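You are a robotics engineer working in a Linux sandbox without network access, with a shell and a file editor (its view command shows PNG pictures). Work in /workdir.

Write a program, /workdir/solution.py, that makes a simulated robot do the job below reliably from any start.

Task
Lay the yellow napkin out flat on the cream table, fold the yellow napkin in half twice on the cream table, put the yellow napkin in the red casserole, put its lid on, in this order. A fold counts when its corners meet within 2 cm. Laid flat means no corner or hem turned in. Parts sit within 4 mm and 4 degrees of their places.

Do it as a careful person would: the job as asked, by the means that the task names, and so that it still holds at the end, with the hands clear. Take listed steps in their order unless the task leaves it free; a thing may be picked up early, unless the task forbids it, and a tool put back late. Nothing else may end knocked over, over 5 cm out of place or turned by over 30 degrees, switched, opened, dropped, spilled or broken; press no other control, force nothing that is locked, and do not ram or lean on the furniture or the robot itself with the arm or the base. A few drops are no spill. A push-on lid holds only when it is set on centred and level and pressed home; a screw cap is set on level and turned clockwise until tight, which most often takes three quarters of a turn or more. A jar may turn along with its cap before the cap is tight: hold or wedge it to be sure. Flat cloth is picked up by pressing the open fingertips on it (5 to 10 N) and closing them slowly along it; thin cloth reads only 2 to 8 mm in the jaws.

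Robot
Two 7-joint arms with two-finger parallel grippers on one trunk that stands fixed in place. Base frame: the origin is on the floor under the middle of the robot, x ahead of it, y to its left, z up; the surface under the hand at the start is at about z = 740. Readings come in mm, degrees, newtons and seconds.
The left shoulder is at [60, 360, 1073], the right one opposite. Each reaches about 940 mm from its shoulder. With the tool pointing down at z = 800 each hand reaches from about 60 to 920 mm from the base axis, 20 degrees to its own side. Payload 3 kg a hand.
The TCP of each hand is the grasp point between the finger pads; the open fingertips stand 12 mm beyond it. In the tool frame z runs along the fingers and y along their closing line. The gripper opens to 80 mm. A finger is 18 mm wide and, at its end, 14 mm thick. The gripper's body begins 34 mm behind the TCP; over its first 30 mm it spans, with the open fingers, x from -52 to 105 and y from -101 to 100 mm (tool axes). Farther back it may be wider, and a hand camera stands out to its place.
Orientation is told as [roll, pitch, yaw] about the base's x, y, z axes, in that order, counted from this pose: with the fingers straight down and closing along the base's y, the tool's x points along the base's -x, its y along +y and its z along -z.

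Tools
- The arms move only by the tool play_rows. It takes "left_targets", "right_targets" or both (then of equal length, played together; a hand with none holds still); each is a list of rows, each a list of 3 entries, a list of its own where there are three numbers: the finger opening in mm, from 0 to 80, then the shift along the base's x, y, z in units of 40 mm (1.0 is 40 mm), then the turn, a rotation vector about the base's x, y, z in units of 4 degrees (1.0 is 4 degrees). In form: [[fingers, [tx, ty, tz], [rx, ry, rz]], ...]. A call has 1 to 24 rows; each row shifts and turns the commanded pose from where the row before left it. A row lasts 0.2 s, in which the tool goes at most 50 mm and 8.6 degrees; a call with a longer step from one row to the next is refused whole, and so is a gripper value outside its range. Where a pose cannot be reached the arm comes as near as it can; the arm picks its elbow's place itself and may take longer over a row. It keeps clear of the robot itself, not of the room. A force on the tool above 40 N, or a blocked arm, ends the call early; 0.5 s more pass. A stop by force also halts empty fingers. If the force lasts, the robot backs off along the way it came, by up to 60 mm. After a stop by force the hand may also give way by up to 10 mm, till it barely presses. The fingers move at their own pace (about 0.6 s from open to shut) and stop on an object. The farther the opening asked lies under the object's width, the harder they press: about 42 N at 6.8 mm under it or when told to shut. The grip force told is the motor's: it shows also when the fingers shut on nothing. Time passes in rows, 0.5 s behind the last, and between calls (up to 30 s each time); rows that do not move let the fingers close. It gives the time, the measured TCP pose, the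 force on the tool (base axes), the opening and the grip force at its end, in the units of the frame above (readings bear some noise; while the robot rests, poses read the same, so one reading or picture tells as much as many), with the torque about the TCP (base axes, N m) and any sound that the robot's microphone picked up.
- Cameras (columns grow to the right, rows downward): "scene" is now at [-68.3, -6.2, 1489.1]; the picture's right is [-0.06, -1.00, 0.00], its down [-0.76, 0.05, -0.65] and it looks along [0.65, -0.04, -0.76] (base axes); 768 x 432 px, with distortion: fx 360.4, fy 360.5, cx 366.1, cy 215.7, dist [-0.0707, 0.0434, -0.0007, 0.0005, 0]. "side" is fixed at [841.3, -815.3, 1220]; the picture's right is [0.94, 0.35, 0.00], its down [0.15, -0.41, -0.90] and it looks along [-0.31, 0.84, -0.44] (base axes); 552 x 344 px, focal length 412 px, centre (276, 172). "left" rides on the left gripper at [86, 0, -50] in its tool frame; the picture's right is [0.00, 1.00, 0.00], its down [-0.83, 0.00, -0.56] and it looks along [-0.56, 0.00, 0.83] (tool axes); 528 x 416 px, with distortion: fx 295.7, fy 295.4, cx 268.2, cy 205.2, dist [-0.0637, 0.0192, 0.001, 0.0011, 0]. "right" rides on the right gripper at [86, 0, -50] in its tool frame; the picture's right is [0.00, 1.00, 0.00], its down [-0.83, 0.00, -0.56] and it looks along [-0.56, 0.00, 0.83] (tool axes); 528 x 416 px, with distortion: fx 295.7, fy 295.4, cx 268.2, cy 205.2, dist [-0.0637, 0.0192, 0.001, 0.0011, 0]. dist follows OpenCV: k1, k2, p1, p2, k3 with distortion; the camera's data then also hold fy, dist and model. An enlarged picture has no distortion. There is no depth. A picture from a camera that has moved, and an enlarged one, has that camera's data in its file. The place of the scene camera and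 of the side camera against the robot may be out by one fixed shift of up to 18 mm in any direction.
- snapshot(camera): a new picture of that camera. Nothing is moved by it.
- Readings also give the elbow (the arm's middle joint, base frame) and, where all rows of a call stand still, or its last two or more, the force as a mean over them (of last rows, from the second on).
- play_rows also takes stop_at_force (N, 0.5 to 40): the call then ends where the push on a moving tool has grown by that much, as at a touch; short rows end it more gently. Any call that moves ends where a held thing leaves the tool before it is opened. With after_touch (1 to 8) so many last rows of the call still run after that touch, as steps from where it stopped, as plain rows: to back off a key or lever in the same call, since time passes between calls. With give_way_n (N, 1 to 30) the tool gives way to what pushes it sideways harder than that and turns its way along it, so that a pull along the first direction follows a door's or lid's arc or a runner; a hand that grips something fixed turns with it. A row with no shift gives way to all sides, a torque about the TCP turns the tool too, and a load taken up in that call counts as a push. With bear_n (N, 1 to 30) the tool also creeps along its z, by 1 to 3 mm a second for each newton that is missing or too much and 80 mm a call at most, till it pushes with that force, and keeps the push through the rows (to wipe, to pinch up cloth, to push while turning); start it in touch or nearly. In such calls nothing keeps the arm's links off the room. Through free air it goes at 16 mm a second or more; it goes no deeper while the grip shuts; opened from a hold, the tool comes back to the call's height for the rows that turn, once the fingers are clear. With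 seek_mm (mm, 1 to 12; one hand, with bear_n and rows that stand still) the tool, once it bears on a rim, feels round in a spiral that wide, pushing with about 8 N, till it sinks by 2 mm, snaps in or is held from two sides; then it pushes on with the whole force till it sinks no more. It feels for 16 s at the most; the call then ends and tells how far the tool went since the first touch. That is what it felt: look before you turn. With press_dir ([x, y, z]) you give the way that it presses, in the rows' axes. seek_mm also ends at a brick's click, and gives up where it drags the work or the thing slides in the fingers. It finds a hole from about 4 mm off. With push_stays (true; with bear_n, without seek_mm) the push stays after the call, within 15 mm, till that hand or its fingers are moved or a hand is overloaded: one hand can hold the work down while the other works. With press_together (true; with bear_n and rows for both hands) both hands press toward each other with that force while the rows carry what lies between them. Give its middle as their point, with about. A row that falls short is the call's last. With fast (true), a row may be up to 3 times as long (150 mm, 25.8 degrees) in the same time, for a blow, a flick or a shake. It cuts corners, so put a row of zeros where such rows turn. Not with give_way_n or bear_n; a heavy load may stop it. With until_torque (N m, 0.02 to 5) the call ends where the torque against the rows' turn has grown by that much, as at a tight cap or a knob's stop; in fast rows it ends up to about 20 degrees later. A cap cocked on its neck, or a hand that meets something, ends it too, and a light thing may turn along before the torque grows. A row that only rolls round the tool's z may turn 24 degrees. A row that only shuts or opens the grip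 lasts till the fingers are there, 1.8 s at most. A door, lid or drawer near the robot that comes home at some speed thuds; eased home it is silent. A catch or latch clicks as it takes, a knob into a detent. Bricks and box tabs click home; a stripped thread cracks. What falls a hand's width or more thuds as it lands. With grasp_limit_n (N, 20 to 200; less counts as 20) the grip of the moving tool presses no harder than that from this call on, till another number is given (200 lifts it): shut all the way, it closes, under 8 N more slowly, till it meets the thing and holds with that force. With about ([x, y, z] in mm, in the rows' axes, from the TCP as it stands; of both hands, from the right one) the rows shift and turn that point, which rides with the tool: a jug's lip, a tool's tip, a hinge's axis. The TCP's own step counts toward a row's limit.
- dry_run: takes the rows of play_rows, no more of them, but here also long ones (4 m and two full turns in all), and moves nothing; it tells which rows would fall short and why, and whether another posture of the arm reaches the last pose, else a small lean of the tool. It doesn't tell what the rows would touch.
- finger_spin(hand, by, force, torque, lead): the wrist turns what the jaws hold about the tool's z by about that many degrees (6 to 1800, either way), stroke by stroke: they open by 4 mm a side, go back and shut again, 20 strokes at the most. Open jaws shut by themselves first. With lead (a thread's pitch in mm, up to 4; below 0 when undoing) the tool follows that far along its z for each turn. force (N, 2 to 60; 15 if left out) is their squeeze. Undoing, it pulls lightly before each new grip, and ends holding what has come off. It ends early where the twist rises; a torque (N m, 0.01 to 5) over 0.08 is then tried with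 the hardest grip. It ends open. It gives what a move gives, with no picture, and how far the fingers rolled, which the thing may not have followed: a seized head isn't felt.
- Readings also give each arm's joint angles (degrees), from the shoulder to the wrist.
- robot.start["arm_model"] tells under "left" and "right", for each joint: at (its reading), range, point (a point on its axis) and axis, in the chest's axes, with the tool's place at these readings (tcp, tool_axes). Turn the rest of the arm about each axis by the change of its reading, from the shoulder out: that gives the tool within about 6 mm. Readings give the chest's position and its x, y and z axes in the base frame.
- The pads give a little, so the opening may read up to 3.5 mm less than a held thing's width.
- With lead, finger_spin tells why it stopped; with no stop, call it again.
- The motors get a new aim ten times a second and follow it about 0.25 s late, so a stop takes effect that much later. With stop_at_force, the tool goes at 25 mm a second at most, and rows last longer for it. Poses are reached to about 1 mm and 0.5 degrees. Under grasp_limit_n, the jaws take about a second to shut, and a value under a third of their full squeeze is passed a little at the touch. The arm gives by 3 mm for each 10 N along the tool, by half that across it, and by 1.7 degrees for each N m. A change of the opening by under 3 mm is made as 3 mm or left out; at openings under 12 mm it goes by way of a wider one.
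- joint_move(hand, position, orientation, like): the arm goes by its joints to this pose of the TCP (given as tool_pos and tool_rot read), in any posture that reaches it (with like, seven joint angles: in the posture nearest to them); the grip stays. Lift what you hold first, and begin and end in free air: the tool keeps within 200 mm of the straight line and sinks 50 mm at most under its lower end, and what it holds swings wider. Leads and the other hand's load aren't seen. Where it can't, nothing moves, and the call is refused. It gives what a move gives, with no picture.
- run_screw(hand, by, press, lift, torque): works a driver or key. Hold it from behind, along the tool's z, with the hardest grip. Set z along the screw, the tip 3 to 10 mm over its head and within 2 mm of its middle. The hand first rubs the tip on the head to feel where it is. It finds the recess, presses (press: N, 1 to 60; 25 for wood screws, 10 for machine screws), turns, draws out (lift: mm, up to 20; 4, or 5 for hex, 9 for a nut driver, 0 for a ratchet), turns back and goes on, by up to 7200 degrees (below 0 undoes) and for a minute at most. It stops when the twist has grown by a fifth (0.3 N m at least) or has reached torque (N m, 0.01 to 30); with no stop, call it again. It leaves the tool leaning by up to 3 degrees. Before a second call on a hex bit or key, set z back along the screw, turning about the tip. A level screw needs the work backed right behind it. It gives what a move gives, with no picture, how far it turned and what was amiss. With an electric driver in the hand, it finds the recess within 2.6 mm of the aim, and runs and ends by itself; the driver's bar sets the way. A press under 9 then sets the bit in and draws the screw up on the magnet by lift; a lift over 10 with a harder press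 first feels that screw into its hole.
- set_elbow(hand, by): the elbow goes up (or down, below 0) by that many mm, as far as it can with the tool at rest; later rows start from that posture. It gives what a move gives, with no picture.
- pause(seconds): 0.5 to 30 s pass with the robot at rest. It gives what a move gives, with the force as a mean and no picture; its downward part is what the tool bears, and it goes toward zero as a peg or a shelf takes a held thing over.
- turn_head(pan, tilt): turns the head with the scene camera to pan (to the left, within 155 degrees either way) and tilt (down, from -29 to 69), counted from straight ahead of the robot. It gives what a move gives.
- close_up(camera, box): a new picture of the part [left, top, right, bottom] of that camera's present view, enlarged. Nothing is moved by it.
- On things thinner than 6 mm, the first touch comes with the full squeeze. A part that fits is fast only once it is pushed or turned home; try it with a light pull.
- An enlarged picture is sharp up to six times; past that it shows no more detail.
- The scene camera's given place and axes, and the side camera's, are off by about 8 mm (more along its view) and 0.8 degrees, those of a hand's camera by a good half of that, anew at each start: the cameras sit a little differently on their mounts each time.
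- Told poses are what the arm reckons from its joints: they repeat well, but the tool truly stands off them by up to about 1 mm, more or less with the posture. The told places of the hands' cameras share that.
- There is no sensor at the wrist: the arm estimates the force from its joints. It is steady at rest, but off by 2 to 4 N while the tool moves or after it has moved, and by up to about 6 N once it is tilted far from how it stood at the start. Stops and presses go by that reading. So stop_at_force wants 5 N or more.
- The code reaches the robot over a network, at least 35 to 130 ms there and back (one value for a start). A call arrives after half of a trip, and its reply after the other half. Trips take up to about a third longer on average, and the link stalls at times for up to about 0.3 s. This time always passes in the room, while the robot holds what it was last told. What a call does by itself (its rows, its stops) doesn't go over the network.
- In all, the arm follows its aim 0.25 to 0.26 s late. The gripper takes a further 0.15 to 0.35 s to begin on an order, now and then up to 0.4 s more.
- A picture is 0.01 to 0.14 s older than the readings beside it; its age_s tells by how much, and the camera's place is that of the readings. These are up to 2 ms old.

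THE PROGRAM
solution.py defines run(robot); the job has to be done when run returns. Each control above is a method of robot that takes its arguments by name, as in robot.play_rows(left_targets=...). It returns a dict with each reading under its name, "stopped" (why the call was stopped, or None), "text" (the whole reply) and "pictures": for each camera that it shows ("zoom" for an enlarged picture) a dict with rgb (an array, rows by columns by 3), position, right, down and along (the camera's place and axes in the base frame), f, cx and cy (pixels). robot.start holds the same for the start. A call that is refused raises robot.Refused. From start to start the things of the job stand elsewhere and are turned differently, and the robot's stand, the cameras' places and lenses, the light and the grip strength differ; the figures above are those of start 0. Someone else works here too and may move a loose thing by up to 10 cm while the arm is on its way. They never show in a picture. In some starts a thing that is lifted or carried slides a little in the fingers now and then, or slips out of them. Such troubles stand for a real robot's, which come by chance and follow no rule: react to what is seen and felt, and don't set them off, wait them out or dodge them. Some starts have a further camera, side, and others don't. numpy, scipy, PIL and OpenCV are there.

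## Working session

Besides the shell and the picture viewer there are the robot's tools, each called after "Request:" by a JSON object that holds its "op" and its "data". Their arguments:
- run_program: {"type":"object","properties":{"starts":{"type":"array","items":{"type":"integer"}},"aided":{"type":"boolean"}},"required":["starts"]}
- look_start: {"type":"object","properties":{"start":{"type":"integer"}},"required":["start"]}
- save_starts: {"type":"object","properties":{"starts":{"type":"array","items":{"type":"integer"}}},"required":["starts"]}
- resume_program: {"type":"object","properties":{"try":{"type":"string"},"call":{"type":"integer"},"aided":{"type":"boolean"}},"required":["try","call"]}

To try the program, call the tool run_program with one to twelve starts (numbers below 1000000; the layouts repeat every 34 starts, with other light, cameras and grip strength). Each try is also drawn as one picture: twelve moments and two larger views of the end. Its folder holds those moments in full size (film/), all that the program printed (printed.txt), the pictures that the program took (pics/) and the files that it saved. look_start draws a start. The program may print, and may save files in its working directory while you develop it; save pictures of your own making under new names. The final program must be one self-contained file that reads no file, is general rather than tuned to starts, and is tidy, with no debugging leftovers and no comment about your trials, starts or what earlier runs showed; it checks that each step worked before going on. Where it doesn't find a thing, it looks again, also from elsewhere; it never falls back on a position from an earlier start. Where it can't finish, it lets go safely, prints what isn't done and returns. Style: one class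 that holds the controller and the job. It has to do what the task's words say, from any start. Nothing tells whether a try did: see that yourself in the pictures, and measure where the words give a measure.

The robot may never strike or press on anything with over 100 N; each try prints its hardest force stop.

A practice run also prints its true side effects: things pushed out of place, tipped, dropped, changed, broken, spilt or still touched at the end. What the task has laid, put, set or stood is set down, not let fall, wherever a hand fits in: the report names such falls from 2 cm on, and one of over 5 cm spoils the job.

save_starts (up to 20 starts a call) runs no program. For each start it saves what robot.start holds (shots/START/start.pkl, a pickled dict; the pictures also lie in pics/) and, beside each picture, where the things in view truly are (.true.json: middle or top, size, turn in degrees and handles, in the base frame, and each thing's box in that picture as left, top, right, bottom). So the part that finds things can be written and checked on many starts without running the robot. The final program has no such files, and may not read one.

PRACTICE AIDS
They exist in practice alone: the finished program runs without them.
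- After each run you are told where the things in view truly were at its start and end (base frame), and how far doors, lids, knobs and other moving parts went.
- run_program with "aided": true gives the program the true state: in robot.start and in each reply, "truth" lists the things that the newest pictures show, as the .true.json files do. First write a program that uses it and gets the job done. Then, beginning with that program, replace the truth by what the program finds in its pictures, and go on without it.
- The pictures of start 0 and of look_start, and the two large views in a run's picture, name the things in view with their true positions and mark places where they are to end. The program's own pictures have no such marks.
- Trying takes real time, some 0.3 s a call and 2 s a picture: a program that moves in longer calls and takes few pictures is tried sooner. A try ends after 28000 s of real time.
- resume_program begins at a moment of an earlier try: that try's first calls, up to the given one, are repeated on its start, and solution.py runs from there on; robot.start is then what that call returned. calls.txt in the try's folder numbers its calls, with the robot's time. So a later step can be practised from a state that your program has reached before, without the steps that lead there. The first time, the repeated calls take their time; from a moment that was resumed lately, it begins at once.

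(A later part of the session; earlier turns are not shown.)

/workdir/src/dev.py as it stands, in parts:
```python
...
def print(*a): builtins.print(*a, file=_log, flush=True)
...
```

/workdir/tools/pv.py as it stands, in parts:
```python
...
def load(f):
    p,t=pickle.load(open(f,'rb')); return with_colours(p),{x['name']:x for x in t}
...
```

```bash
cd /workdir && sed -n 1,420p src/b_job.py
```

```text
# ---------------------------------------------------------------- the job

class NapkinJob:
    """Drives the two arms through the job. A step that does not work raises RuntimeError."""

    def __init__(self, robot):
        self.robot = robot
        self.reading = robot.start
        self.opening = {hand: 80.0 for hand in HANDS}
        self.mount = {camera: np.zeros(6) for camera in HANDS + ("scene",)}
        self.pot = None
        self.pot_yaw = 0.0
        self.edge = None
        self.line = None
        self.napkin = None
        self.lid = None

    # ------------------------------------------------------------ moving

    def position(self, hand):
        return np.array(self.reading[hand + "_tool_pos"], float)

    def rotation(self, hand):
        return Rotation.from_euler("xyz", self.reading[hand + "_tool_rot"], degrees=True)

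    def gap(self, hand):
        return self.reading[hand + "_finger_gap"]

    def holds_cloth(self, hand):
        return self.opening[hand] == 0 and self.gap(hand) > 1.2

    def play(self, poses, **options):
        """Takes each hand through its (point, rotation, opening) poses, one a row; False if it ends
        at a touch that was asked for. It goes on where cloth only shifted in the fingers."""
        while len(next(iter(poses.values()))):
            targets = {}
            for hand, ahead in poses.items():
                behind = [(self.position(hand), self.rotation(hand), None)] + ahead[:23]
                targets[hand + "_targets"] = [
                    [opening, ((point - last) / 40).tolist(), ((rotation * was.inv()).as_rotvec(degrees=True) / 4).tolist()]
                    for (last, was, _), (point, rotation, opening) in zip(behind, ahead)]
            held = [hand for hand in poses if self.holds_cloth(hand)]
            self.reading = self.robot.play_rows(**targets, **options)
            stop, done = self.reading["stopped"], 24
            if stop and "left the tool" in stop and held and all(map(self.holds_cloth, held)):
                done = int(re.search(r"row (\d+)", stop)[1])
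            elif stop and "stop_at_force" in options:
                return False
            elif stop or "short by" in self.reading["text"]:
                raise RuntimeError(stop or "a pose was out of reach")
            poses = {hand: ahead[done:] for hand, ahead in poses.items()}
        return True

    def move(self, ways, step=38.0, turn=7.0, **options):
        """Takes the hands along their ways together. A waypoint is (point, rotation, opening),
        where None or a missing entry keeps what is."""
        poses = {hand: [] for hand in ways}
        last = {hand: (self.position(hand), self.rotation(hand)) for hand in ways}
        wanted = {hand: self.rotation(hand) for hand in ways}
        for waypoints in zip(*ways.values()):
            legs = {}
            for hand, waypoint in zip(ways, waypoints):
                point, rotation, opening = (tuple(waypoint) + (None, None))[:3]
                point = last[hand][0] if point is None else np.array(point, float)
                wanted[hand] = wanted[hand] if rotation is None else rotation
                rotation = within_reach(hand, point, wanted[hand])
                self.opening[hand] = self.opening[hand] if opening is None else float(opening)
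                legs[hand] = *last[hand], point - last[hand][0], (rotation * last[hand][1].inv()).as_rotvec()
                last[hand] = point, rotation
            count = max(1, *(int(np.ceil(max(np.linalg.norm(shift) / step, np.degrees(np.linalg.norm(spin)) / turn)))
                             for _, _, shift, spin in legs.values()))
            for hand, (point, rotation, shift, spin) in legs.items():
                poses[hand] += [(point + share * shift, Rotation.from_rotvec(share * spin) * rotation, self.opening[hand])
                                for share in np.arange(1, count + 1) / count]
        return self.play(poses, **options)

    def go(self, hand, *waypoints, **options):
        return self.move({hand: waypoints}, **options)

    def carry(self, stations, step=25.0):
        """Moves both hands through stations, each a waypoint for either hand."""
        self.move({hand: [station[hand] for station in stations] for hand in HANDS}, step=step)

    def grip(self, hands, openings, **options):
        """Takes the fingers through the openings while the hands stand still."""
        self.opening.update({hand: float(openings[-1]) for hand in hands})
        self.play({hand: [(self.position(hand), self.rotation(hand), float(opening)) for opening in openings]
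                   for hand in hands}, **options)

    def wait(self, seconds):
        self.reading = self.robot.pause(seconds=seconds)

    def take_posture(self, hand, point, posture):
        """Brings the arm back to the given joint angles if it has drifted from them, fingers down at the point."""
        if np.abs(np.subtract(self.reading[hand + "_joint angles"], posture)).max() > 18:
            with suppress(self.robot.Refused):
                self.reading = self.robot.joint_move(hand=hand, position=list(point), orientation=[0, 0, 0],
                                                     like=list(posture))

    def park(self, *hands):
        """Raises the hands and takes them out of each other's way."""
        ways = {hand: [(at(self.position(hand), max(self.position(hand)[2], 900)),), (PARK[hand], turned(), 80)]
                for hand in hands if np.linalg.norm(self.position(hand) - PARK[hand]) > 5}
        if ways:
            with suppress(RuntimeError):
                self.move(ways)
        for hand in ways:
            self.take_posture(hand, PARK[hand].tolist(), PARK_POSTURE[hand])

    # ------------------------------------------------------------ looking

    def picture(self, camera):
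        shot = self.robot.snapshot(camera=camera)["pictures"][camera]
        return remounted(with_colours(shot), self.mount[camera])

    def look(self, hand, target, height, yaw=0.0):
        """A picture of the target from that high over it, as straight down as the arm reaches."""
        for tilt in np.arange(CLEAR_VIEW_LEAN, -30, -2):
            rotation = turned(yaw) * turned(0, tilt)
            eye = target + height * (UP - np.tan(np.radians(CLEAR_VIEW_LEAN - tilt)) * heading(yaw))
            point = eye - rotation.apply(CAMERA_OFFSET)
            if stretch(hand, point, rotation) < 680:
                break
        here = self.position(hand)
        self.go(hand, (at(here, max(here[2], min(point[2], 880))),), (point, rotation, 80))
        return self.picture(hand)

    def search(self, name, find):
        """Looks for a thing with the head's camera and then with the hands' until find(view) gives it."""
        self.park(*HANDS)
        for pan in (None, 0, 35, -35):
            if pan is not None:
                self.reading = self.robot.turn_head(pan=pan, tilt=52)
            found = find(self.picture("scene"))
            if found is not None:
                return found
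        for hand, places in (("left", (700, 350, 50)), ("right", (-400, -100))):
            for y in places:
                for x in (420, 720):
                    found = find(self.look(hand, np.array([x, y, TABLE_Z]), 450))
                    if found is not None:
                        self.park(hand)
                        return found
            self.park(hand)
        raise RuntimeError(f"the {name} is nowhere to be seen")

    def sight_rim(self, hand, shift, height, yaw):
        """Looks at the casserole from above, notes its place and gives the view and the rim's pixels."""
        for _ in range(3):
            view = self.look(hand, self.pot + shift, height, yaw)
            square = seek_square(view, RIM_Z, hollow=True)
            for reach in (16, 11):
                pixels = square and rim_pixels(view, *square, reach)
                square = None if pixels is None else fit_rim([(view, pixels)], *square, free_mount=False)[:2]
            if square:
                self.pot, self.pot_yaw = square
                return view, pixels
            self.pot, self.pot_yaw = self.search("casserole", lambda view: seek_square(view, RIM_Z, hollow=True))
        raise RuntimeError("the casserole's rim is not clear to see")

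    def calibrate(self, hand):
        """Finds how the hand's camera sits on its mount, from four views of the casserole's rim."""
        for _ in range(3):
            sightings = [self.sight_rim(hand, np.array([0, y, 0]), height, yaw)
                         for y, height, yaw in ((60, 320, -55), (-60, 270, -55), (-60, 320, 55), (60, 270, 55))]
            middle, yaw, mount, misfit = fit_rim(sightings, self.pot, self.pot_yaw, free_mount=True)
            if misfit < 1.5:
                self.pot, self.pot_yaw, self.mount[hand] = middle, yaw, mount
                return
        raise RuntimeError("the views of the casserole do not agree")

    def survey(self):
        """Finds the casserole and the table's edge, and chooses the free place to work at."""
        self.pot, self.pot_yaw = self.search("casserole", lambda view: seek_square(view, RIM_Z, hollow=True))
        self.calibrate("right")
        self.park("right")
        self.calibrate("left")
        self.line = max(275.0, self.pot[1] + 230)
        for x, y in ((370, 640), (330, 500), (450, 640)):
            self.edge = table_edge(self.look("left", np.array([x, y, TABLE_Z]), 330), y)
            if self.edge is not None:
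                self.edge += 5
                return
        raise RuntimeError("the table's edge is not to be seen")

    def find_napkin(self):
        def middle(view):
            outline, _ = napkin_outline(view)
            if outline is not None and area(outline) > 4000 and np.abs(outline[:, :2]).max() < 1300:
                return box_around(outline)[0]
            return None

        self.napkin = self.search("napkin", middle)

    def see_napkin(self, height):
        """The view and the outline of the whole napkin, seen from straight above it."""
        for _ in range(4):
            hand, other = HANDS if self.napkin[1] > self.pot[1] else HANDS[::-1]
            self.park(other)
            view = self.look(hand, self.napkin, height)
            outline, whole = napkin_outline(view)
            if outline is None:
                self.find_napkin()
                continue
            aimed, self.napkin = self.napkin, box_around(outline)[0]
            if whole and span(aimed, self.napkin) < 0.2 * height:
                return view, outline
            height = min(height + (0 if whole else 40), 480)
        raise RuntimeError("the napkin is not in view")

    # ------------------------------------------------------------ handling cloth

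    def pinch(self, spots, gap, force):
        """Presses the open fingertips on the cloth and closes them; gives the hands that caught none."""
        def station(z):
            return {hand: (at(point, z), turned(yaw), gap) for hand, (point, yaw) in spots.items()}

        over = min(TABLE_Z + 100, max(TABLE_Z + 40, *(self.position(hand)[2] for hand in spots)))
        self.move({hand: [station(z)[hand] for z in (over, TABLE_Z + 29)] for hand in spots})
        self.move({hand: [station(TABLE_Z + 17)[hand]] for hand in spots})
        f0 = {hand: self.reading[hand + "_force"][2] for hand in spots}
        self.grip(spots, [gap] * 3, bear_n=force)
        self.note("press", f"gap {gap} force {force} " + str({hand: (f0[hand], self.reading[hand + "_force"][2], self.position(hand)[2]) for hand in spots}))
        with suppress(RuntimeError):
            self.grip(spots, list(range(gap - 6, 11, -6)) + [0, 0], bear_n=force)
            self.move({hand: [station(TABLE_Z + 28)[hand][:2]] for hand in spots}, step=15)
        return [hand for hand in spots if not self.holds_cloth(hand)]

    def pinch_up(self, hand, point, yaw, gap):
        """Pinches the cloth at the point with one hand, a little wider and harder after a miss."""
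        for attempt in range(3):
            if not self.pinch({hand: (point, yaw)}, gap + 5 * attempt, 7 + attempt):
                return True
            self.go(hand, (at(point, TABLE_Z + 40), None, gap))
        return False

    def unpinch(self, strokes):
        """Presses the pinched ridge on the table and opens the fingers so that they smooth it out.
        A stroke is (opening, direction in which one finger spreads, pull that follows)."""
        self.move({hand: [(at(self.position(hand), TABLE_Z + 16),)] for hand in strokes})
        self.grip(strokes, [0] * 3, bear_n=4)
        self.move({hand: [(self.position(hand) + out * gap * k / 8, None, gap * k / 4) for k in (1, 2, 3, 4)]
                   + [(self.position(hand) + out * gap / 2 + pull,)] for hand, (gap, out, pull) in strokes.items()},
                  step=8, bear_n=4)

    def pull_taut(self, most, force, slack):
        """Draws the left hand away until the cloth between the hands is taut; gives their distance."""
        away = heading(bearing(self.position("left") - self.position("right")))
        self.go("left", (self.position("left") + away * most,), step=5, stop_at_force=force)
        self.go("left", (self.position("left") - away * slack,))
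        self.check_holding(*HANDS)
        return span(self.position("left"), self.position("right"))

    def check_holding(self, *hands):
        for hand in hands:
            if not self.holds_cloth(hand):
                raise RuntimeError(f"the {hand} hand does not hold the napkin")

    def slide(self, point, yaw, way, gap):
        """Slides the folded napkin over the table under the left hand's open fingertips."""
        self.go("left", (at(point, TABLE_Z + 110), turned(yaw), gap), (at(point, TABLE_Z + 30),),
                (at(point, TABLE_Z + 18),))
        self.grip(["left"], [gap] * 3, bear_n=5.5)
        for place, yaw in way:
            self.go("left", (at(place, self.position("left")[2]), turned(yaw)), step=20, turn=4, bear_n=5.5)
        self.go("left", (at(self.position("left"), TABLE_Z + 60),))

    def take_overhang(self, y):
        """Lifts what hangs over the table's near edge on the left hand's lower finger and grips it."""
        rotation = turned(90, -75)
        axis = fingers(rotation)

        def lower_tip_at(x, z, opening=80):
            tip = np.array([self.edge + x, y, TABLE_Z + z])
            return tip - FINGERTIP * axis + np.cross(axis, heading(90)) * opening / 2, rotation, opening

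        self.go("left", ([self.edge + 90, y, 900], turned(90), 80), lower_tip_at(-45, 40),
                lower_tip_at(-60, -50), lower_tip_at(-9, -50), step=30)
        self.go("left", lower_tip_at(-9, -20), lower_tip_at(-9, 2, 56), step=8)
        self.go("left", *[lower_tip_at(-9, 2, opening) for opening in [48, 40, 32, 24, 16, 0, 0, 0]], step=30)
        self.check_holding("left")

    def lay_down(self, hand, yaw):
        """Draws the hanging napkin on to the free table toward the robot and lets go of it there."""
        here, x = self.position(hand), self.edge + 70
        self.go(hand, (at(here, max(here[2], 1000)),), ([450, (here[1] + self.line) / 2, 1220], turned(yaw)),
                ([x + 260, self.line, 1160],), ([x + 250, self.line, 1060],), ([x + 150, self.line, 900],),
                ([x + 30, self.line, 785],), ([x, self.line, TABLE_Z + 24],), step=30)
        self.go(hand, (None, None, 30), (None,), ([x - 15, self.line, TABLE_Z + 70],), step=15)
        self.napkin = np.array([x + 130, self.line, CLOTH_Z])

    def let_go(self):
        """Sets down whatever cloth the hands hold and takes them clear of the table."""
        for hand in HANDS:
            here, axis = self.position(hand), fingers(self.rotation(hand))
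            on_table = here[0] > self.edge + 20 and here[2] < TABLE_Z + 45
            if on_table or not self.holds_cloth(hand) or all(map(self.holds_cloth, HANDS)):
                with suppress(RuntimeError):
                    self.grip([hand], [max(40, self.opening[hand])] * 2)
                    self.go(hand, (here - 50 * axis,))
        self.park(*[hand for hand in HANDS if not self.holds_cloth(hand)])
        for hand in HANDS:
            if self.holds_cloth(hand):
                self.lay_down(hand, -90 if hand == "left" else 0)

    # ------------------------------------------------------------ laying the napkin flat

    def pick_corner(self):
        """The right hand pinches up one of the napkin's corners; the left fetches it if it lies too far."""
        for _ in range(5):
            view, outline = self.see_napkin(420)
            choices = []
            for corner in outline_corners(view, outline):
                for along, across in (("back", "onward"), ("onward", "back")):
                    spot = corner["point"] + 22 * corner[along] + 33 * corner[across]
                    hand = "right" if spot[1] < self.line + 35 else "left"
                    yaw = wrap(bearing(corner[along]), 180, 0 if hand == "right" else -30)
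                    merit = 2 * (corner["real"] > REAL) + (hand == "right") + corner["real"] / 4 - spot[0] / 1000
                    merit += corner[along][1] / 20
                    if spot[0] > self.edge + 20 and span(spot, self.pot) > 150:
                        choices.append((merit, hand, spot, yaw))
            if not choices:
                raise RuntimeError("the napkin shows no corner to take")
            _, hand, spot, yaw = max(choices, key=lambda choice: choice[0])
            self.park("left" if hand == "right" else "right")
            if self.pinch_up(hand, spot, yaw, 48):
                if hand == "right":
                    return
                self.lay_down("left", -90)
        raise RuntimeError("no corner could be pinched")

    def take_hanging_tip(self):
        """The right hand lets the napkin hang and the left takes its lowest tip; gives the length between."""
        hook, level = np.array([520.0, -60.0, 1310.0]), Rotation.from_euler("yz", [-80, -90], degrees=True)
        self.park("left")
        here = self.position("right")
        self.move({"right": [(at(here, max(800, here[2])),), ([520, here[1] * 0.7, 1150],), (hook, turned())],
                   "left": [(None,), ([540, 420, 1050], turned(-90), 80), ([600, 260, 990], level)]})
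        self.take_posture("right", hook.tolist(), (23, 2, 10, 81, 0, 97, 33))
        for attempt in range(4):
            self.move({"right": [(None, turned(-30 * (attempt // 2)))], "left": [([610, 170, 980], level, 80)]})
            self.wait(2)
            views = []
            for x in (610, 530, 450):
                self.go("left", ([x, 170, 980],))
                views.append(self.picture("left"))
            self.check_holding("right")
            tip = hanging_tip(views, hook)
            if tip is None:
                continue
            spot = tip + 22 * UP + 4 * fingers(level)
            self.go("left", (spot - 80 * fingers(level),), (spot,), step=30)
            self.grip(["left"], [0, 0])
            if self.holds_cloth("left"):
                return float(np.linalg.norm(tip - self.position("right")))
            self.go("left", (None, None, 80), (spot - 120 * fingers(level),))
        raise RuntimeError("the hanging napkin's tip could not be taken")

    def lay_triangle(self, width):
        """Lays the napkin down from two opposite corners, so that a third one points away; gives that one."""
        x, y = self.edge + 80, self.line
        way = [(x + 275, 1060), (x + 265, 1010), (x + 190, 940), (x + 50, 790), (x, TABLE_Z + 24)]
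        half_level = Rotation.from_euler("yz", [-45, -90], degrees=True)
        aside = Rotation.from_euler("x", 16, degrees=True)
        self.move({"left": [([500, self.position("left")[1] + 150, 1030], half_level),
                            ([480, 40 + width / 2, 1100], turned(-90))] + [([a, y + width, z],) for a, z in way],
                   "right": [([500, -90, 1220],), ([480, 40 - width / 2, 1100], aside)]
                   + [([a, y, z],) for a, z in way]}, step=35)
        self.grip(["left"], [36, 36])
        self.napkin = np.array([x + 80, y + 190, CLOTH_Z])
        view = self.look("left", self.napkin, 380)
        outline, _ = napkin_outline(view)
        held = self.position("right")
        for corner in [] if outline is None else outline_corners(view, outline):
            hem = corner["point"] - held
            if corner["real"] > REAL and abs(span(corner["point"], held) - 265) < 30 \
                    and hem[0] > 100 and hem @ corner["back"] < -200:
                return corner
        return None

    def spread(self, corner):
        """Holds the napkin by one hem and lays it down so that the pinched corners hang over the table's edge."""
        V = self.V
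        spot = corner["point"] + V["a"] * corner["back"] + V["b"] * corner["onward"]
        if not self.pinch_up("left", spot, wrap(bearing(corner["back"]), 360, -90), V["gap"]):
            return False
        y, far = self.line, max(540.0, self.edge + 260)
        self.move({"left": [(at(spot, 850),), ([450, y + 215, 1050], turned(-90))],
                   "right": [(self.position("right") + 90 * UP,), ([450, y, 1050], turned(45))]}, step=30)
        width = self.pull_taut(50, 6, 2)

        def station(x, z, tilt):
            aside = Rotation.from_euler("x", -V["roll"] * tilt, degrees=True)
            return {"left": ([x, y + width, z], aside * turned(-90, V["tl"] * tilt)), "right": ([x, y, z], turned(45 - 40 * tilt, V["tr"] * tilt))}

        self.carry([station(far, 1040, 0)])
        self.wait(1)
        self.note("hang", self.picture("scene"))
        self.carry([station(far - 10, 1000, 0), station(far - 90, 915, 0), station(self.edge + 60, 820, 0.6),
                    station(self.edge - V["over"], V["z"], 1)], step=20)
        self.note("q", f"{np.round(self.reading['left_joint angles'])} {np.round(self.reading['right_joint angles'])}")
        self.grip(HANDS, [30, 50, 50])
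        self.move({hand: [(self.position(hand) + [-25, 0, 15],), (self.position(hand) + [-10, 0, 70],),
                          (self.position(hand) + [170, 0, 160],)] for hand in HANDS})
        self.napkin = np.array([self.edge + 90, y + 120, CLOTH_Z])
        self.park("right")
        return True

    def draw_in(self):
        """Presses on the two far corners and draws the overhanging hem on to the table."""
        _, outline = self.see_napkin(380)
        spots = {}
        for hand, side in (("left", 1), ("right", -1)):
            corner = outline[np.argmax(outline @ heading(45 * side))]
            spots[hand] = corner + 36 * heading(bearing(self.napkin - corner)), turned(-90 * side, 5 + 5 * side)
        for z in (900, TABLE_Z + 30, TABLE_Z + 17):
            self.move({hand: [(at(point, z), rotation, 14)] for hand, (point, rotation) in spots.items()})
        self.grip(HANDS, [14] * 3, bear_n=6)
```

```bash
cd /workdir && sed -n 420,800p src/b_job.py; echo -------; cat src/dev.py; cat tools/lg.sh tools/ed.py tools/pv.py tools/sum.sh tools/rep.sh tools/rv.sh; ls runs | tail -30
```

```text
        self.grip(HANDS, [14] * 3, bear_n=6)
        x = self.edge + NAPKIN + 5
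        self.move({hand: [([x, point[1] + (4 if hand == "left" else -4), self.position(hand)[2]], rotation)]
                   for hand, (point, rotation) in spots.items()}, step=12, bear_n=6)
        self.move({hand: [(self.position(hand) + 80 * UP,)] for hand in HANDS})
        self.park("right")
        self.napkin = np.array([x - 120, self.napkin[1], CLOTH_Z])

    def lay_flat(self):
        self.pick_corner()
        for _ in range(3):
            length = self.take_hanging_tip()
            corner = self.lay_triangle(length - 22)
            if length < 350:
                raise RuntimeError("the napkin did not hang open")
            if corner is not None and self.spread(corner):
                self.draw_in()
                return
        raise RuntimeError("no second corner came free")

    # ------------------------------------------------------------ folding

    def first_fold(self):
        """Lifts the flat napkin by its middle stripe and lays it down with one half on the other."""
        for attempt in range(3):
            view, outline = self.see_napkin(400)
            corners = flat_corners(view, outline)
            if corners is None:
                raise RuntimeError("the napkin does not lie flat")
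            right, left = corners[:2].mean(axis=0), corners[2:].mean(axis=0)
            yaw = bearing(left - right)
            spots = {"right": (right + 25 * heading(yaw), yaw), "left": (left - 25 * heading(yaw), yaw - 180)}
            self.carry([{hand: (at(point, 900) + 30 * heading(turn + 180), turned(turn))
                         for hand, (point, turn) in spots.items()}], step=38)
            missed = self.pinch(spots, 56, 6 + attempt)
            if not missed:
                break
            self.unpinch({hand: (56, np.zeros(3), np.zeros(3)) for hand in HANDS})
            self.move({hand: [(self.position(hand) + 80 * UP,)] for hand in HANDS})
            self.park("right")
        else:
            raise RuntimeError("the flat napkin could not be pinched")
        width = span(spots["left"][0], spots["right"][0])

        def station(x, z, tilt):
            return {"left": ([self.edge + x, self.line + width, z], turned(-90, tilt)),
                    "right": ([self.edge + x, self.line, z], turned(90, tilt))}

        self.carry([{hand: (at(point, 850),) for hand, (point, _) in spots.items()}, station(150, 935, 10)])
        width = self.pull_taut(25, 5, 3)
        self.carry([station(-15, 935, 45), station(-15, 830, 45), station(50, 815, 40), station(130, 785, 25),
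                    station(190, 764, 15)])
        self.check_holding(*HANDS)
        self.move({hand: [(None, None, 24), (None,), (self.position(hand) + [22, 0, 12],),
                          (self.position(hand) + [22, 0, 60],)] for hand in HANDS}, step=15)
        self.park("right")
        self.napkin = np.array([self.edge + 140, self.line + 120, CLOTH_Z])

    def second_fold(self):
        """Slides one end of the strip over the table's edge, takes it there and lays it on the other end."""
        y, overhang = 680.0, 33.0
        _, outline = self.see_napkin(330)
        corners, yaw = box_corners(outline, 0)
        self.note("strip", corners)
        hems = corners[[0, 3]].mean(axis=0)
        self.slide(hems + 68 * heading(yaw) + 20 * heading(yaw + 90), yaw,
                   [([self.edge + 230, y - 90], 55), ([self.edge + 170, y], 90), ([self.edge - overhang + 125, y], 90)], 80)
        self.napkin = np.array([self.edge - overhang + NAPKIN / 2, y, CLOTH_Z])
        for attempt in range(4):
            _, outline = self.see_napkin(350)
            corners, _ = box_corners(outline, 0)
            self.note("turned", corners)
            near, far = corners[:2]
            yaw = bearing(far - near)
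            if abs(yaw) < 3 and abs(self.edge + NAPKIN - far[0] - overhang) < 4:
                break
            self.slide(far - 146 * heading(yaw) + 68 * heading(yaw + 90), yaw + 90,
                       [([self.edge - overhang + 144, y], 90)], 80)
        self.take_overhang(near[1] + 62)
        start, end = self.edge - 5, far[0] - overhang - 3
        arc = []
        for share in np.arange(1, 9) / 8:
            rotation = turned(90, -75 + 105 * share)
            tip = np.array([start + (end - start) * (1 - np.cos(np.pi * share)) / 2, near[1] + 62 + (far - near)[1] * share,
                            CLOTH_Z + 20 * share + 0.4 * (end - start) * np.sin(np.pi * share)])
            arc.append((tip - FINGERTIP * fingers(rotation), rotation))
        self.go("left", *arc, step=20)
        self.check_holding("left")
        here = self.position("left")
        self.go("left", (None, None, 16), (None,), (here + [40, 0, 5],), (here + [45, 0, 60],), step=12)
        self.napkin = np.array([far[0] - 70, y, CLOTH_Z])

    # ------------------------------------------------------------ the casserole

    def stow(self):
        """Takes the folded napkin by its four corners together and lays it in the casserole."""
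        y, overhang = 680.0, 40.0
        _, outline = self.see_napkin(280)
        corners, yaw = box_corners(outline, 0)
        self.note("square", corners)
        self.slide(corners[1] + 88 * heading(yaw + 135), yaw + 90,
                   [([self.edge + 150, y], 30), ([self.edge + 120, y], -45), ([self.edge - overhang + 88, y], -45)], 50)
        self.napkin = np.array([self.edge + 60, y, CLOTH_Z])
        _, outline = self.see_napkin(300)
        corners, yaw = box_corners(outline, 45)
        self.note("diamond", corners)
        self.take_overhang(outline[outline[:, 0] < self.edge - 12, 1].mean())
        here, yaw = self.position("left"), self.pot_yaw + 45

        def over_pot(back, z):
            return at(self.pot + back * heading(yaw + 90), z), turned(yaw)

        self.go("left", (here + [30, 0, 60], turned(90, -55)), ([self.edge + 110, here[1], 900], turned(90, -15)),
                ([470, 500, 1000], turned(45)), over_pot(97, 1000), step=25)
        self.wait(1)
        self.check_holding("left")
        self.go("left", over_pot(97, 930), over_pot(89, 913), over_pot(47, 869), over_pot(-7, 802), over_pot(-38, 783),
                step=15)
        self.go("left", (None, None, 16), (None,), over_pot(-84, 783), over_pot(-84, 850), step=12)
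        self.sight_rim("left", np.zeros(3), 270, 0)
        self.note("in", self.picture("left"))

    def see_lid(self, hand, place):
        """The middle of the lid's plate and its rotation, seen from above; None if it is not there."""
        view = self.look(hand, at(place, RIM_Z), 290)
        for z in (place[2], TABLE_Z + LID_PLATE, RIM_Z, TABLE_Z + 45):
            square = seek_square(view, z, hollow=False)
            pose = square and fit_lid(view, *square)
            if pose:
                return pose
        return None

    def find_lid(self):
        """The nearer hand and the lid's pose as it sees it."""
        for _ in range(4):
            if self.lid is None:
                self.lid = self.search("lid", lambda view: seek_square(view, TABLE_Z + LID_PLATE, hollow=False)
                                       or seek_square(view, RIM_Z, hollow=False))[0]
            hand, other = HANDS if self.lid[1] > 0 else HANDS[::-1]
            self.park(other)
            pose = self.see_lid(hand, self.lid)
            aimed, self.lid = self.lid, pose and pose[0]
            if pose and span(aimed, self.lid) < 40:
                self.note("lid", pose)
                return hand, pose[1]
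        raise RuntimeError("the lid is not clear to see")

    def move_lid(self, hand, turn, goal, goal_yaw):
        """Takes the lid by its knob and sets it down level, with the middle of its plate at the goal."""
        lean, yaw = lean_and_yaw(turn)
        if lean.magnitude() < np.radians(4):
            lean = Rotation.identity()
        knob = self.lid + lean.apply(UP) * LID_GRIP
        rotation = within_reach(hand, knob, lean * turned(bearing(knob - SHOULDER[hand]) / 2))
        axis = fingers(rotation)
        self.go(hand, (knob - 70 * axis, rotation, 66), (knob - 32 * axis,))
        if not self.go(hand, (knob,), step=5, stop_at_force=12):
            raise RuntimeError("the fingers did not get round the knob")
        self.grip([hand], [0, 0, 0])
        if abs(self.gap(hand) - KNOB) > 4:
            raise RuntimeError("the knob is not in the fingers")
        rotation = turned(wrap(goal_yaw - yaw, 90)) * lean.inv() * rotation
        self.lid, seat = goal, goal + LID_GRIP * UP
        high = max(knob[2] + 20, RIM_Z + LID_PLATE + LID_GRIP + 20)
        self.go(hand, (at(knob, high), lean.inv() * self.rotation(hand)), (at(seat, high), rotation), step=25)
        self.go(hand, (seat + 16 * UP,), step=20)
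        self.go(hand, (seat - 10 * UP,), step=3, stop_at_force=8)
        self.note("touch", f"{self.position(hand) - seat}")

    def put_lid_on(self):
        """Sets the lid on until it is seen to sit level and centred in the casserole."""
        self.lid = None
        for attempt in range(10):
            hand, turn = self.find_lid()
            lean, yaw = lean_and_yaw(turn)
            seat = at(self.pot, RIM_Z - LID_SINK + LID_PLATE)
            if span(self.lid, seat) < 3.5 and abs(self.lid[2] - seat[2]) < 4 \
                    and abs(wrap(yaw - self.pot_yaw, 90)) < 3 and lean.magnitude() < np.radians(1.8):
                return
            try:
                self.move_lid(hand, turn, seat, self.pot_yaw)
            except RuntimeError as trouble:
                print(f"Trying the lid again: {trouble}")
            self.grip([hand], [66, 66])
            self.go(hand, (self.position(hand) - 60 * fingers(self.rotation(hand)),))
        raise RuntimeError("the lid does not sit on the casserole")

    V = dict(a=22, b=33, gap=48, roll=30, tl=20, tr=30, over=15, z=778)

    def note(self, tag, value):
        pass

    def do_napkin(self):
        self.find_napkin()
        for _ in range(8):
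            try:
                self.lay_flat()
                self.first_fold()
                self.second_fold()
                self.stow()
                return
            except RuntimeError as trouble:
                print(f"Starting over with the napkin: {trouble}")
                self.let_go()
        raise RuntimeError("too many tries went wrong")

    def run(self):
        self.survey()
        self.do_napkin()
        self.put_lid_on()
        self.park(*HANDS)


def run(robot):
    NapkinJob(robot).run()
-------


# ================================================================ development only
import pickle, traceback, sys, builtins
np.set_printoptions(precision=1, suppress=True, linewidth=200)
_log = open('log.txt', 'w')
def print(*a): builtins.print(*a, file=_log, flush=True)
class Spy:
    def __init__(s, robot): s.r = robot; s.start = robot.start; s.Refused = robot.Refused; s.truth = {}; s.t = 0; s.n = 0; s.keep(robot.start)
    def keep(s, o):
        t = o.get('truth')
        if t: s.truth.update({x['name']: x for x in (t['things'] if isinstance(t, dict) else t)})
        s.t = o.get('t', s.t)
    def __getattr__(s, name):
        def call(**k):
            o = getattr(s.r, name)(**k); s.n += 1; s.keep(o)
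            if o.get('stopped') and 'stop_at_force' not in k: print('STOP', s.n, round(s.t), o['stopped'][:150])
            if name != 'dry_run' and 'short by' in o.get('text', ''): print('SHORT', s.n, [l for l in o['text'].split('\n') if 'short by' in l][0][-110:], np.round(o['left_joint angles']), np.round(o['right_joint angles']))
            return o
        return call
def _oc(job):
    n = job.robot.truth.get('yellow napkin')
    return None if n is None else np.array(n['own_corners'], float)
def _state(job):
    n = job.robot.truth.get('yellow napkin')
    if n is None: return ''
    oc = _oc(job); D = np.linalg.norm(oc[:, None] - oc[None], axis=2)
    return f"open {n['lies_open']} top {n['top_z']:.0f} pair {np.sort(D + 999 * np.eye(4), 1)[:, 0].max():.0f} all {D.max():.0f} oc {oc.astype(int).tolist()}"
class Dev(NapkinJob):
    k = 0
    def picture(s, camera):
        v = super().picture(camera); s.k += 1
        f = sys._getframe(1); names = []
        while f and len(names) < 8:
            if f.f_code.co_name not in ('look', 'wrapped', 'see_napkin', '<listcomp>', 'picture'): names.append(f.f_code.co_name)
            f = f.f_back
        tag = names[0]
        if tag != 'sight_rim' or SAVE_ALL:
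            pickle.dump(({a: b for a, b in v.items() if a not in ('light', 'yellow', 'red')}, list(s.robot.truth.values())), open(f'v{s.k:02d}_{tag}_{camera}.pkl', 'wb'))
        if tag not in ('sight_rim', 'search', 'survey', 'see_lid') and not (tag == 'take_hanging_tip' and abs(v['eye'][0] - 450) > 30): print(f'  pic {s.k} call {s.robot.n} {tag}', _state(s))
        return v
    def note(s, tag, value):
        if tag == 'press': return
        if isinstance(value, np.ndarray): print('  note', tag, value[:, :2].round().astype(int).tolist(), np.linalg.norm(value - np.roll(value, -1, 0), axis=1).round())
        elif isinstance(value, str): print('  note', tag, value)
        elif isinstance(value, tuple): print('  note', tag, value[0], value[1].as_euler('zyx', degrees=True), {k: v for k, v in s.robot.truth.get('red casserole lid', {}).items() if k in ('centre', 'yaw', 'tilt')}, 'pot', s.pot, round(s.pot_yaw, 1), s.robot.truth.get('red casserole', {}).get('centre'))
def _wrap(name):
    inner = getattr(NapkinJob, name)
    def wrapped(s, *a, **k):
        try: r = inner(s, *a, **k)
        except Exception as e:
            if not getattr(e, 'seen', 0): print('FAIL', name, s.robot.n, round(s.robot.t), repr(e)[:160]); e.seen = 1
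            raise
        extra = ''
        if name in ('calibrate', 'survey'): extra = f"pot {s.pot} {s.pot_yaw:.1f} true {s.robot.truth.get('hot box', {}).get('top')} edge {s.edge} mount {s.mount[a[0]] if a else ''}"
        if name in ('pinch', 'take_overhang', 'take_hanging_tip', 'pull_taut'): extra = f"gaps {s.gap('left')} {s.gap('right')} L {s.position('left')} R {s.position('right')}"
        if name in JOINTS: extra += f" q {np.round(s.reading['left_joint angles']).astype(int).tolist()} {np.round(s.reading['right_joint angles']).astype(int).tolist()}"
        if name == 'survey': print('STATE', repr(dict(mount={k: v.round(3).tolist() for k, v in s.mount.items()}, pot=s.pot.round(2).tolist(), pot_yaw=round(float(s.pot_yaw), 2), edge=float(s.edge), line=float(s.line))))
        print(name, s.robot.n, round(s.robot.t), '' if r is None or isinstance(r, dict) else r, extra)
        return r
    setattr(Dev, name, wrapped)
for _n in 'calibrate survey lay_down let_go pinch pull_taut take_overhang take_hanging_tip pick_corner lay_triangle spread draw_in lay_flat first_fold second_fold stow move_lid put_lid_on'.split():
    if hasattr(NapkinJob, _n): _wrap(_n)
SAVE_ALL = False
JOINTS = ('take_hanging_tip', 'spread', 'first_fold', 'second_fold', 'stow')
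def restore(job, st):
    job.mount = {k: np.array(v) for k, v in st['mount'].items()}; job.pot = np.array(st['pot']); job.pot_yaw = st['pot_yaw']; job.edge = st['edge']; job.line = st['line']
    if 'left_tool_pos' not in job.reading: job.wait(0.5)
    for h in HANDS: job.opening[h] = 0.0 if job.reading[h + '_grasp_force'] > 5 else min(80.0, float(round(job.gap(h))))
    print('STATE', st)
def run(robot):
    job = Dev(Spy(robot))
    try: DEV(job)
    except Exception: print('EXC', traceback.format_exc()[-600:])
def FLAT(job, loops=1):
    job.survey(); job.find_napkin()
    for i in range(loops):
        try:
            job.lay_flat()
            view, outline = job.see_napkin(400)
            print('RESULT', flat_corners(view, outline) is not None, job.k, [round(c['real'], 2) for c in outline_corners(view, outline)])
        except RuntimeError as e:
            job.let_go()
def DEV(job): job.run()
#!/bin/bash
# lg.sh RUN "exclude pattern" width
for d in $(ls -d /workdir/runs/$1* | sort -V); do echo == ${d##*_}; grep -vE "^(  File|    |Traceback|$)|calibrate|STATE|survey|^pick_corner|^lay_tri|^lay_flat|^Starting|pic.*take_hang|^let_go|${2:-^zzz}" $d/log.txt | sed 's/np.float64//g; s/ L \[.*R \[[^]]*\]//; s/\([0-9]\.[0-9]\)[0-9]\{5,\}/\1/g; s/, /,/g' | cut -c1-${3:-150}; done
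class Ed:
    def __init__(s,f): s.f=f; s.s=open(f).read()
    def rep(s,a,b):
        assert s.s.count(a)==1,(s.s.count(a),a)
        s.s=s.s.replace(a,b)
    def between(s,a,b,new):
        assert s.s.count(a)==1,(s.s.count(a),a)
        i=s.s.index(a); j=s.s.index(b,i); s.s=s.s[:i]+new+s.s[j:]
    def save(s): open(s.f,'w').write(s.s)
# pv.py out cols half files... : calibrated top views with outline, corners and truth
import sys,glob,pickle; sys.path.insert(0,'/workdir/tools')
exec(open('/workdir/src/a_head.py').read())
from mont import mont
np.set_printoptions(precision=1,suppress=True,linewidth=200)
def load(f):
    p,t=pickle.load(open(f,'rb')); return with_colours(p),{x['name']:x for x in t}
def topview(f,half=230,n=400,raw=False):
    v,t=load(f); o,w=napkin_outline(v)
    if raw or o is None: return np.ascontiguousarray(v['rgb'][...,::-1])
    c=box_around(o)[0]; g=np.linspace(half,-half,n); uv=project(v,level_grid(c[0]+g,c[1]+g,742.)).astype(np.float32)
    im=cv2.remap(np.ascontiguousarray(v['rgb'][...,::-1]),uv[...,0],uv[...,1],cv2.INTER_CUBIC)
    P=lambda q:(int((half-(q[1]-c[1]))*n/2/half),int((half-(q[0]-c[0]))*n/2/half))
    for q in o[::9]: cv2.circle(im,P(q),0,(0,255,0),1)
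    for k in outline_corners(v,o): cv2.putText(im,'%.2f'%k['real'],(P(k['point'])[0]-15,P(k['point'])[1]+16),0,0.45,(0,0,0),1)
    for i,q in enumerate(t.get('yellow napkin',{}).get('own_corners',[])): cv2.circle(im,P(q),3,(255,0,0),1); cv2.putText(im,str(i),P(q),0,0.5,(255,0,0),1)
    return im
if __name__=='__main__':
    fs=sys.argv[3:]; cols=int(sys.argv[1]); half=float(sys.argv[2])
    cv2.imwrite('/workdir/view/m0.png',mont([topview(f,half,raw=half==0) for f in fs],cols,min(400,1800//cols),[f.split('/')[-2].replace('start','')+' '+f.split('/')[-1][:11] for f in fs]))
#!/bin/bash
R=$1; PAT=$2; shift 2
for d in $(ls -d runs/${R}_* | sort -V); do echo == ${d#*_}; grep -E "$PAT" $d/log.txt | cut -c1-150 | head -14; done
N=$(ls -d runs/${R}_* | wc -l)
[ -n "$1" ] && python3 tools/orth.py view/m0.png $N $(for t in "$@"; do for d in $(ls -d runs/${R}_start* | sort -V); do ls $d/*_${t}_left.pkl; done; done 2>/dev/null)
#!/bin/bash
# rep.sh RUN FROMPATTERN COLS tags...
R=$1; PAT=$2; COLS=$3; shift 3
for d in $(ls -d runs/${R}_start* | sort -V); do echo == ${d#*_}; grep -A200 "$PAT" $d/log.txt | grep -v "scene\|^opened\|as was asked\|^pressed\|^wall" | uniq | cut -c1-150; done
python3 tools/orth.py view/m0.png $COLS $(for t in "$@"; do for d in $(ls -d runs/${R}_start* | sort -V); do ls $d/*_${t}_left.pkl; done; done 2>/dev/null)
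#!/bin/bash
# rv.sh COLS WIDTH runs... : logs and hand pictures
C=$1; W=$2; shift 2
for r in "$@"; do cat runs/${r}_start*/log.txt | grep -v "^  snap" | cut -c1-190; done
python3 tools/mont.py view/m0.png $C $W $(for r in "$@"; do ls runs/${r}_start*/v*.png | grep -v "_s_\|_start_\|_end_\|_e__"; done)
074_start107
074_start108
074_start109
074_start110
074_start111
074_start112
075_start107
076_start107
077_start107
077_start108
077_start109
077_start110
077_start111
077_start112
078_start111
079_start111
080_start111
081_start107
081_start108
081_start109
081_start110
081_start111
081_start112
082_start107
083_start107
083_start108
083_start109
083_start110
083_start111
083_start112
```

```bash
cd /workdir && tools/lg.sh 083 "^zzz" 200 | head -120; ls runs/083_start107; cat runs/083_start107/printed.txt | head; python3 - <<'E'
import pickle
p,t=pickle.load(open(sorted(__import__('glob').glob('/workdir/runs/083_start107/v*.pkl'))[-1],'rb'))
for x in t: print(x)
E
```

```text
== start107
  pic 12 call 27 pick_corner open 0.54 top 767 pair 184 all 403 oc [[579,-384,741],[490,-491,742],[665,-319,743],[848,-306,751]]
pinch 32 53 [] gaps 79.9 2.0
take_hanging_tip 67 101 370.1 gaps 1.6 2.0 q [34,22,0,122,113,62,-147] [-1,2,36,81,-1,98,64]
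  pic 22 call 72 lay_triangle open 0.57 top 777 pair 226 all 346 oc [[537,433,741],[340,290,745],[391,510,742],[334,636,751]]
pinch 77 133 [] gaps 2.3 2.0
pull_taut 80 139 248.8 gaps 2.3 2.0
  pic 23 call 83 spread open 0.14 top 1049 pair 250 all 368 oc [[555,551,1018],[541,286,1015],[556,284,765],[555,545,789]]
  note q [ -28.   13.  -15.  159.   14.   45. -152.] [43. 55. 30. 89.  3. 54. 58.]
spread 87 159 True  q [-20,3,-11,134,14,76,-135] [-12,-27,-5,148,-2,59,-16]
  pic 24 call 89 draw_in open 0.73 top 748 pair 234 all 370 oc [[228,536,641],[266,258,657],[450,257,741],[439,550,741]]
draw_in 96 182  
  pic 25 call 98 FLAT open 1.0 top 747 pair 298 all 419 oc [[270,546,742],[274,257,741],[572,255,741],[567,554,741]]
RESULT True 25 [0.84,0.96,0.95,0.63]
== start108
  pic 12 call 27 pick_corner open 0.51 top 767 pair 179 all 403 oc [[599,-276,741],[495,-367,745],[691,-210,753],[870,-220,750]]
pinch 32 58 [] gaps 80.0 3.8
take_hanging_tip 45 78 365.8 gaps 1.8 3.8 q [34,16,0,131,114,63,-149] [2,2,32,81,-1,98,34]
  pic 16 call 50 lay_triangle open 0.51 top 770 pair 239 all 344 oc [[489,477,741],[314,289,741],[514,419,741],[314,633,743]]
take_hanging_tip 80 134 374.6 gaps 1.8 3.8 q [29,16,-2,133,108,68,-150] [14,2,20,81,0,97,63]
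  pic 26 call 85 lay_triangle open 0.5 top 768 pair 240 all 345 oc [[486,480,741],[314,288,741],[509,426,741],[301,633,744]]
take_hanging_tip 99 172 372.6 gaps 1.8 3.6 q [33,15,-4,134,111,68,-150] [24,2,9,81,0,97,33]
  pic 30 call 104 lay_triangle open 0.51 top 770 pair 240 all 346 oc [[479,482,741],[313,287,741],[509,426,741],[301,633,743]]
FAIL lay_flat 104 187 RuntimeError('no second corner came free')
== start109
  pic 12 call 27 pick_corner open 0.56 top 770 pair 187 all 407 oc [[585,-403,741],[476,-499,741],[655,-334,742],[842,-322,748]]
pinch 32 50 [] gaps 80.0 2.0
take_hanging_tip 45 72 385.5 gaps 1.6 2.0 q [26,25,-4,120,104,70,-145] [15,2,18,81,-1,98,33]
  pic 16 call 50 lay_triangle open 0.51 top 771 pair 236 all 340 oc [[529,450,741],[330,288,751],[475,474,741],[303,627,741]]
pinch 55 106 [] gaps 2.4 1.9
pull_taut 58 112 253.9 gaps 2.4 2.0
  pic 17 call 61 spread open 0.12 top 1046 pair 257 all 365 oc [[554,547,1020],[534,279,1021],[552,288,765],[505,565,796]]
  note q [ -28.   13.  -15.  158.   12.   45. -152.] [50. 53. 23. 89. 11. 54. 53.]
spread 65 130 True  q [-21,4,-11,133,14,77,-135] [-3,-28,-15,148,-8,60,-12]
  pic 18 call 67 draw_in open 0.78 top 760 pair 261 all 356 oc [[232,520,647],[214,312,751],[472,276,744],[440,569,741]]
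draw_in 74 152  
  pic 19 call 76 FLAT open 0.99 top 749 pair 294 all 417 oc [[282,557,741],[281,275,741],[575,278,747],[573,572,741]]
RESULT True 19 [0.95,0.96,0.91,0.94]
== start110
  pic 12 call 27 pick_corner open 0.54 top 767 pair 182 all 403 oc [[611,-233,741],[502,-316,742],[705,-179,743],[886,-194,750]]
pinch 32 54 [] gaps 80.0 2.3
take_hanging_tip 44 73 352.1 gaps 2.3 2.3 q [36,16,-4,128,112,64,-146] [8,2,25,81,-1,97,34]
  pic 16 call 49 lay_triangle open 0.49 top 770 pair 250 all 362 oc [[520,449,741],[335,278,755],[490,469,742],[307,639,741]]
STOP 53 101 stopped in row 6 (left hand): the held thing left the tool; the commanded pose is now the measured one
pinch 55 104 [] gaps 2.0 2.0
pull_taut 58 109 241.2 gaps 2.0 2.3
  pic 17 call 61 spread open 0.13 top 1044 pair 269 all 380 oc [[612,278,774],[542,275,1029],[540,535,1044],[524,532,770]]
  note q [ -27.   13.  -16.  159.   14.   45. -152.] [46. 54. 27. 89.  7. 54. 56.]
spread 65 126 True  q [-19,3,-12,135,14,76,-134] [-10,-28,-8,148,-4,60,-15]
  pic 18 call 67 draw_in open 0.85 top 752 pair 259 all 383 oc [[488,246,741],[234,250,689],[241,529,681],[475,543,741]]
draw_in 74 147  
  pic 19 call 76 FLAT open 1.0 top 751 pair 298 all 421 oc [[572,247,741],[278,256,751],[275,545,741],[573,546,742]]
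RESULT False 19 [0.91,0.61,0.93,0.94]
== start111
  pic 12 call 27 pick_corner open 0.53 top 766 pair 186 all 402 oc [[574,-272,741],[458,-346,743],[669,-223,750],[851,-260,750]]
pinch 32 54 [] gaps 80.0 2.3
take_hanging_tip 44 72 371.3 gaps 1.8 2.3 q [31,24,-7,120,105,70,-143] [7,2,27,81,-1,98,34]
  pic 16 call 49 lay_triangle open 0.55 top 771 pair 207 all 355 oc [[513,445,741],[347,289,753],[430,470,741],[315,642,741]]
pinch 54 103 [] gaps 2.3 2.2
pull_taut 57 109 262.8 gaps 2.4 2.4
  pic 17 call 60 spread open 0.11 top 1044 pair 236 all 368 oc [[556,564,1022],[542,293,1021],[533,283,785],[551,567,790]]
  note q [ -27.   14.  -18.  157.   13.   46. -153.] [45. 54. 29. 90.  5. 53. 57.]
spread 64 128 True  q [-19,5,-14,133,13,77,-136] [-10,-28,-7,148,-4,59,-15]
  pic 18 call 66 draw_in open 0.71 top 748 pair 231 all 372 oc [[234,542,643],[247,257,647],[445,266,741],[442,559,741]]
draw_in 73 150  
  pic 19 call 75 FLAT open 1.0 top 746 pair 295 all 422 oc [[273,548,741],[276,257,745],[572,267,741],[567,562,741]]
RESULT True 19 [0.94,0.95,0.91,0.84]
== start112
  pic 12 call 27 pick_corner open 0.55 top 767 pair 179 all 404 oc [[619,-248,741],[498,-324,742],[717,-207,743],[893,-240,749]]
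  pic 13 call 29 pick_corner open 0.55 top 767 pair 179 all 404 oc [[619,-248,741],[498,-324,742],[717,-207,743],[893,-240,749]]
pinch 34 56 [] gaps 80.0 2.0
take_hanging_tip 47 76 379.7 gaps 1.7 2.0 q [34,24,0,120,113,62,-147] [5,2,29,81,-1,97,34]
  pic 17 call 52 lay_triangle open 0.54 top 772 pair 243 all 362 oc [[533,447,741],[323,280,751],[419,503,744],[323,642,743]]
pinch 57 109 [] gaps 2.4 2.0
pull_taut 60 116 261.5 gaps 2.4 2.2
  pic 18 call 63 spread open 0.12 top 1044 pair 261 all 367 oc [[556,563,1025],[532,270,1025],[556,302,767],[565,547,791]]
  note q [ -27.   14.  -18.  157.   13.   46. -153.] [44. 54. 30. 89.  4. 53. 57.]
spread 67 133 True  q [-19,5,-14,133,13,77,-136] [-12,-27,-6,148,-3,60,-15]
  pic 19 call 69 draw_in open 0.76 top 749 pair 233 all 381 oc [[233,524,642],[248,248,670],[465,278,741],[436,570,746]]
draw_in 76 157  
  pic 20 call 78 FLAT open 1.0 top 749 pair 293 all 420 oc [[276,553,741],[277,268,742],[574,279,741],[567,572,746]]
RESULT True 20 [0.94,0.95,0.89,0.94]
calls.txt
film
film.png
log.txt
pics
printed.txt
solution.py
v01_search_scene.pkl
v10_survey_left.pkl
v11_search_scene.pkl
v12_pick_corner_right.pkl
v13_take_hanging_tip_left.pkl
v14_take_hanging_tip_left.pkl
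v15_take_hanging_tip_left.pkl
v16_take_hanging_tip_left.pkl
v17_take_hanging_tip_left.pkl
v18_take_hanging_tip_left.pkl
v19_take_hanging_tip_left.pkl
v20_take_hanging_tip_left.pkl
v21_take_hanging_tip_left.pkl
v22_lay_triangle_left.pkl
v23_spread_scene.pkl
v24_draw_in_left.pkl
v25_FLAT_left.pkl
{'name': 'yellow napkin', 'centre': [425.0, 399.0, 741.0], 'corners': [[270.0, 546.0, 742.0], [274.0, 257.0, 741.0], [572.0, 255.0, 741.0], [567.0, 554.0, 741.0]], 'top_z': 747.0, 'own_corners': [[270.0, 546.0, 742.0], [274.0, 257.0, 741.0], [572.0, 255.0, 741.0], [567.0, 554.0, 741.0]], 'lies_open': 1.0}
{'name': 'cream table', 'top': [647.0, 245.0, 740.0], 'size': [1560.0, 785.0], 'yaw': -90.0}
{'name': 'hot box', 'top': [415.0, -120.0, 748.0], 'size': [202.0, 202.0], 'yaw': -90.0}
{'name': 'red casserole lid', 'centre': [789.0, -56.0, 763.0], 'size': [222.0, 222.0, 46.0], 'yaw': 97.0, 'tilt': 0, 'foot_top_z': [740.0, 786.0]}
{'name': 'red casserole', 'centre': [415.0, -120.0, 775.0], 'size': [222.0, 248.0, 70.0], 'yaw': -90.0, 'tilt': 0, 'foot_top_z': [740.0, 810.0]}
```

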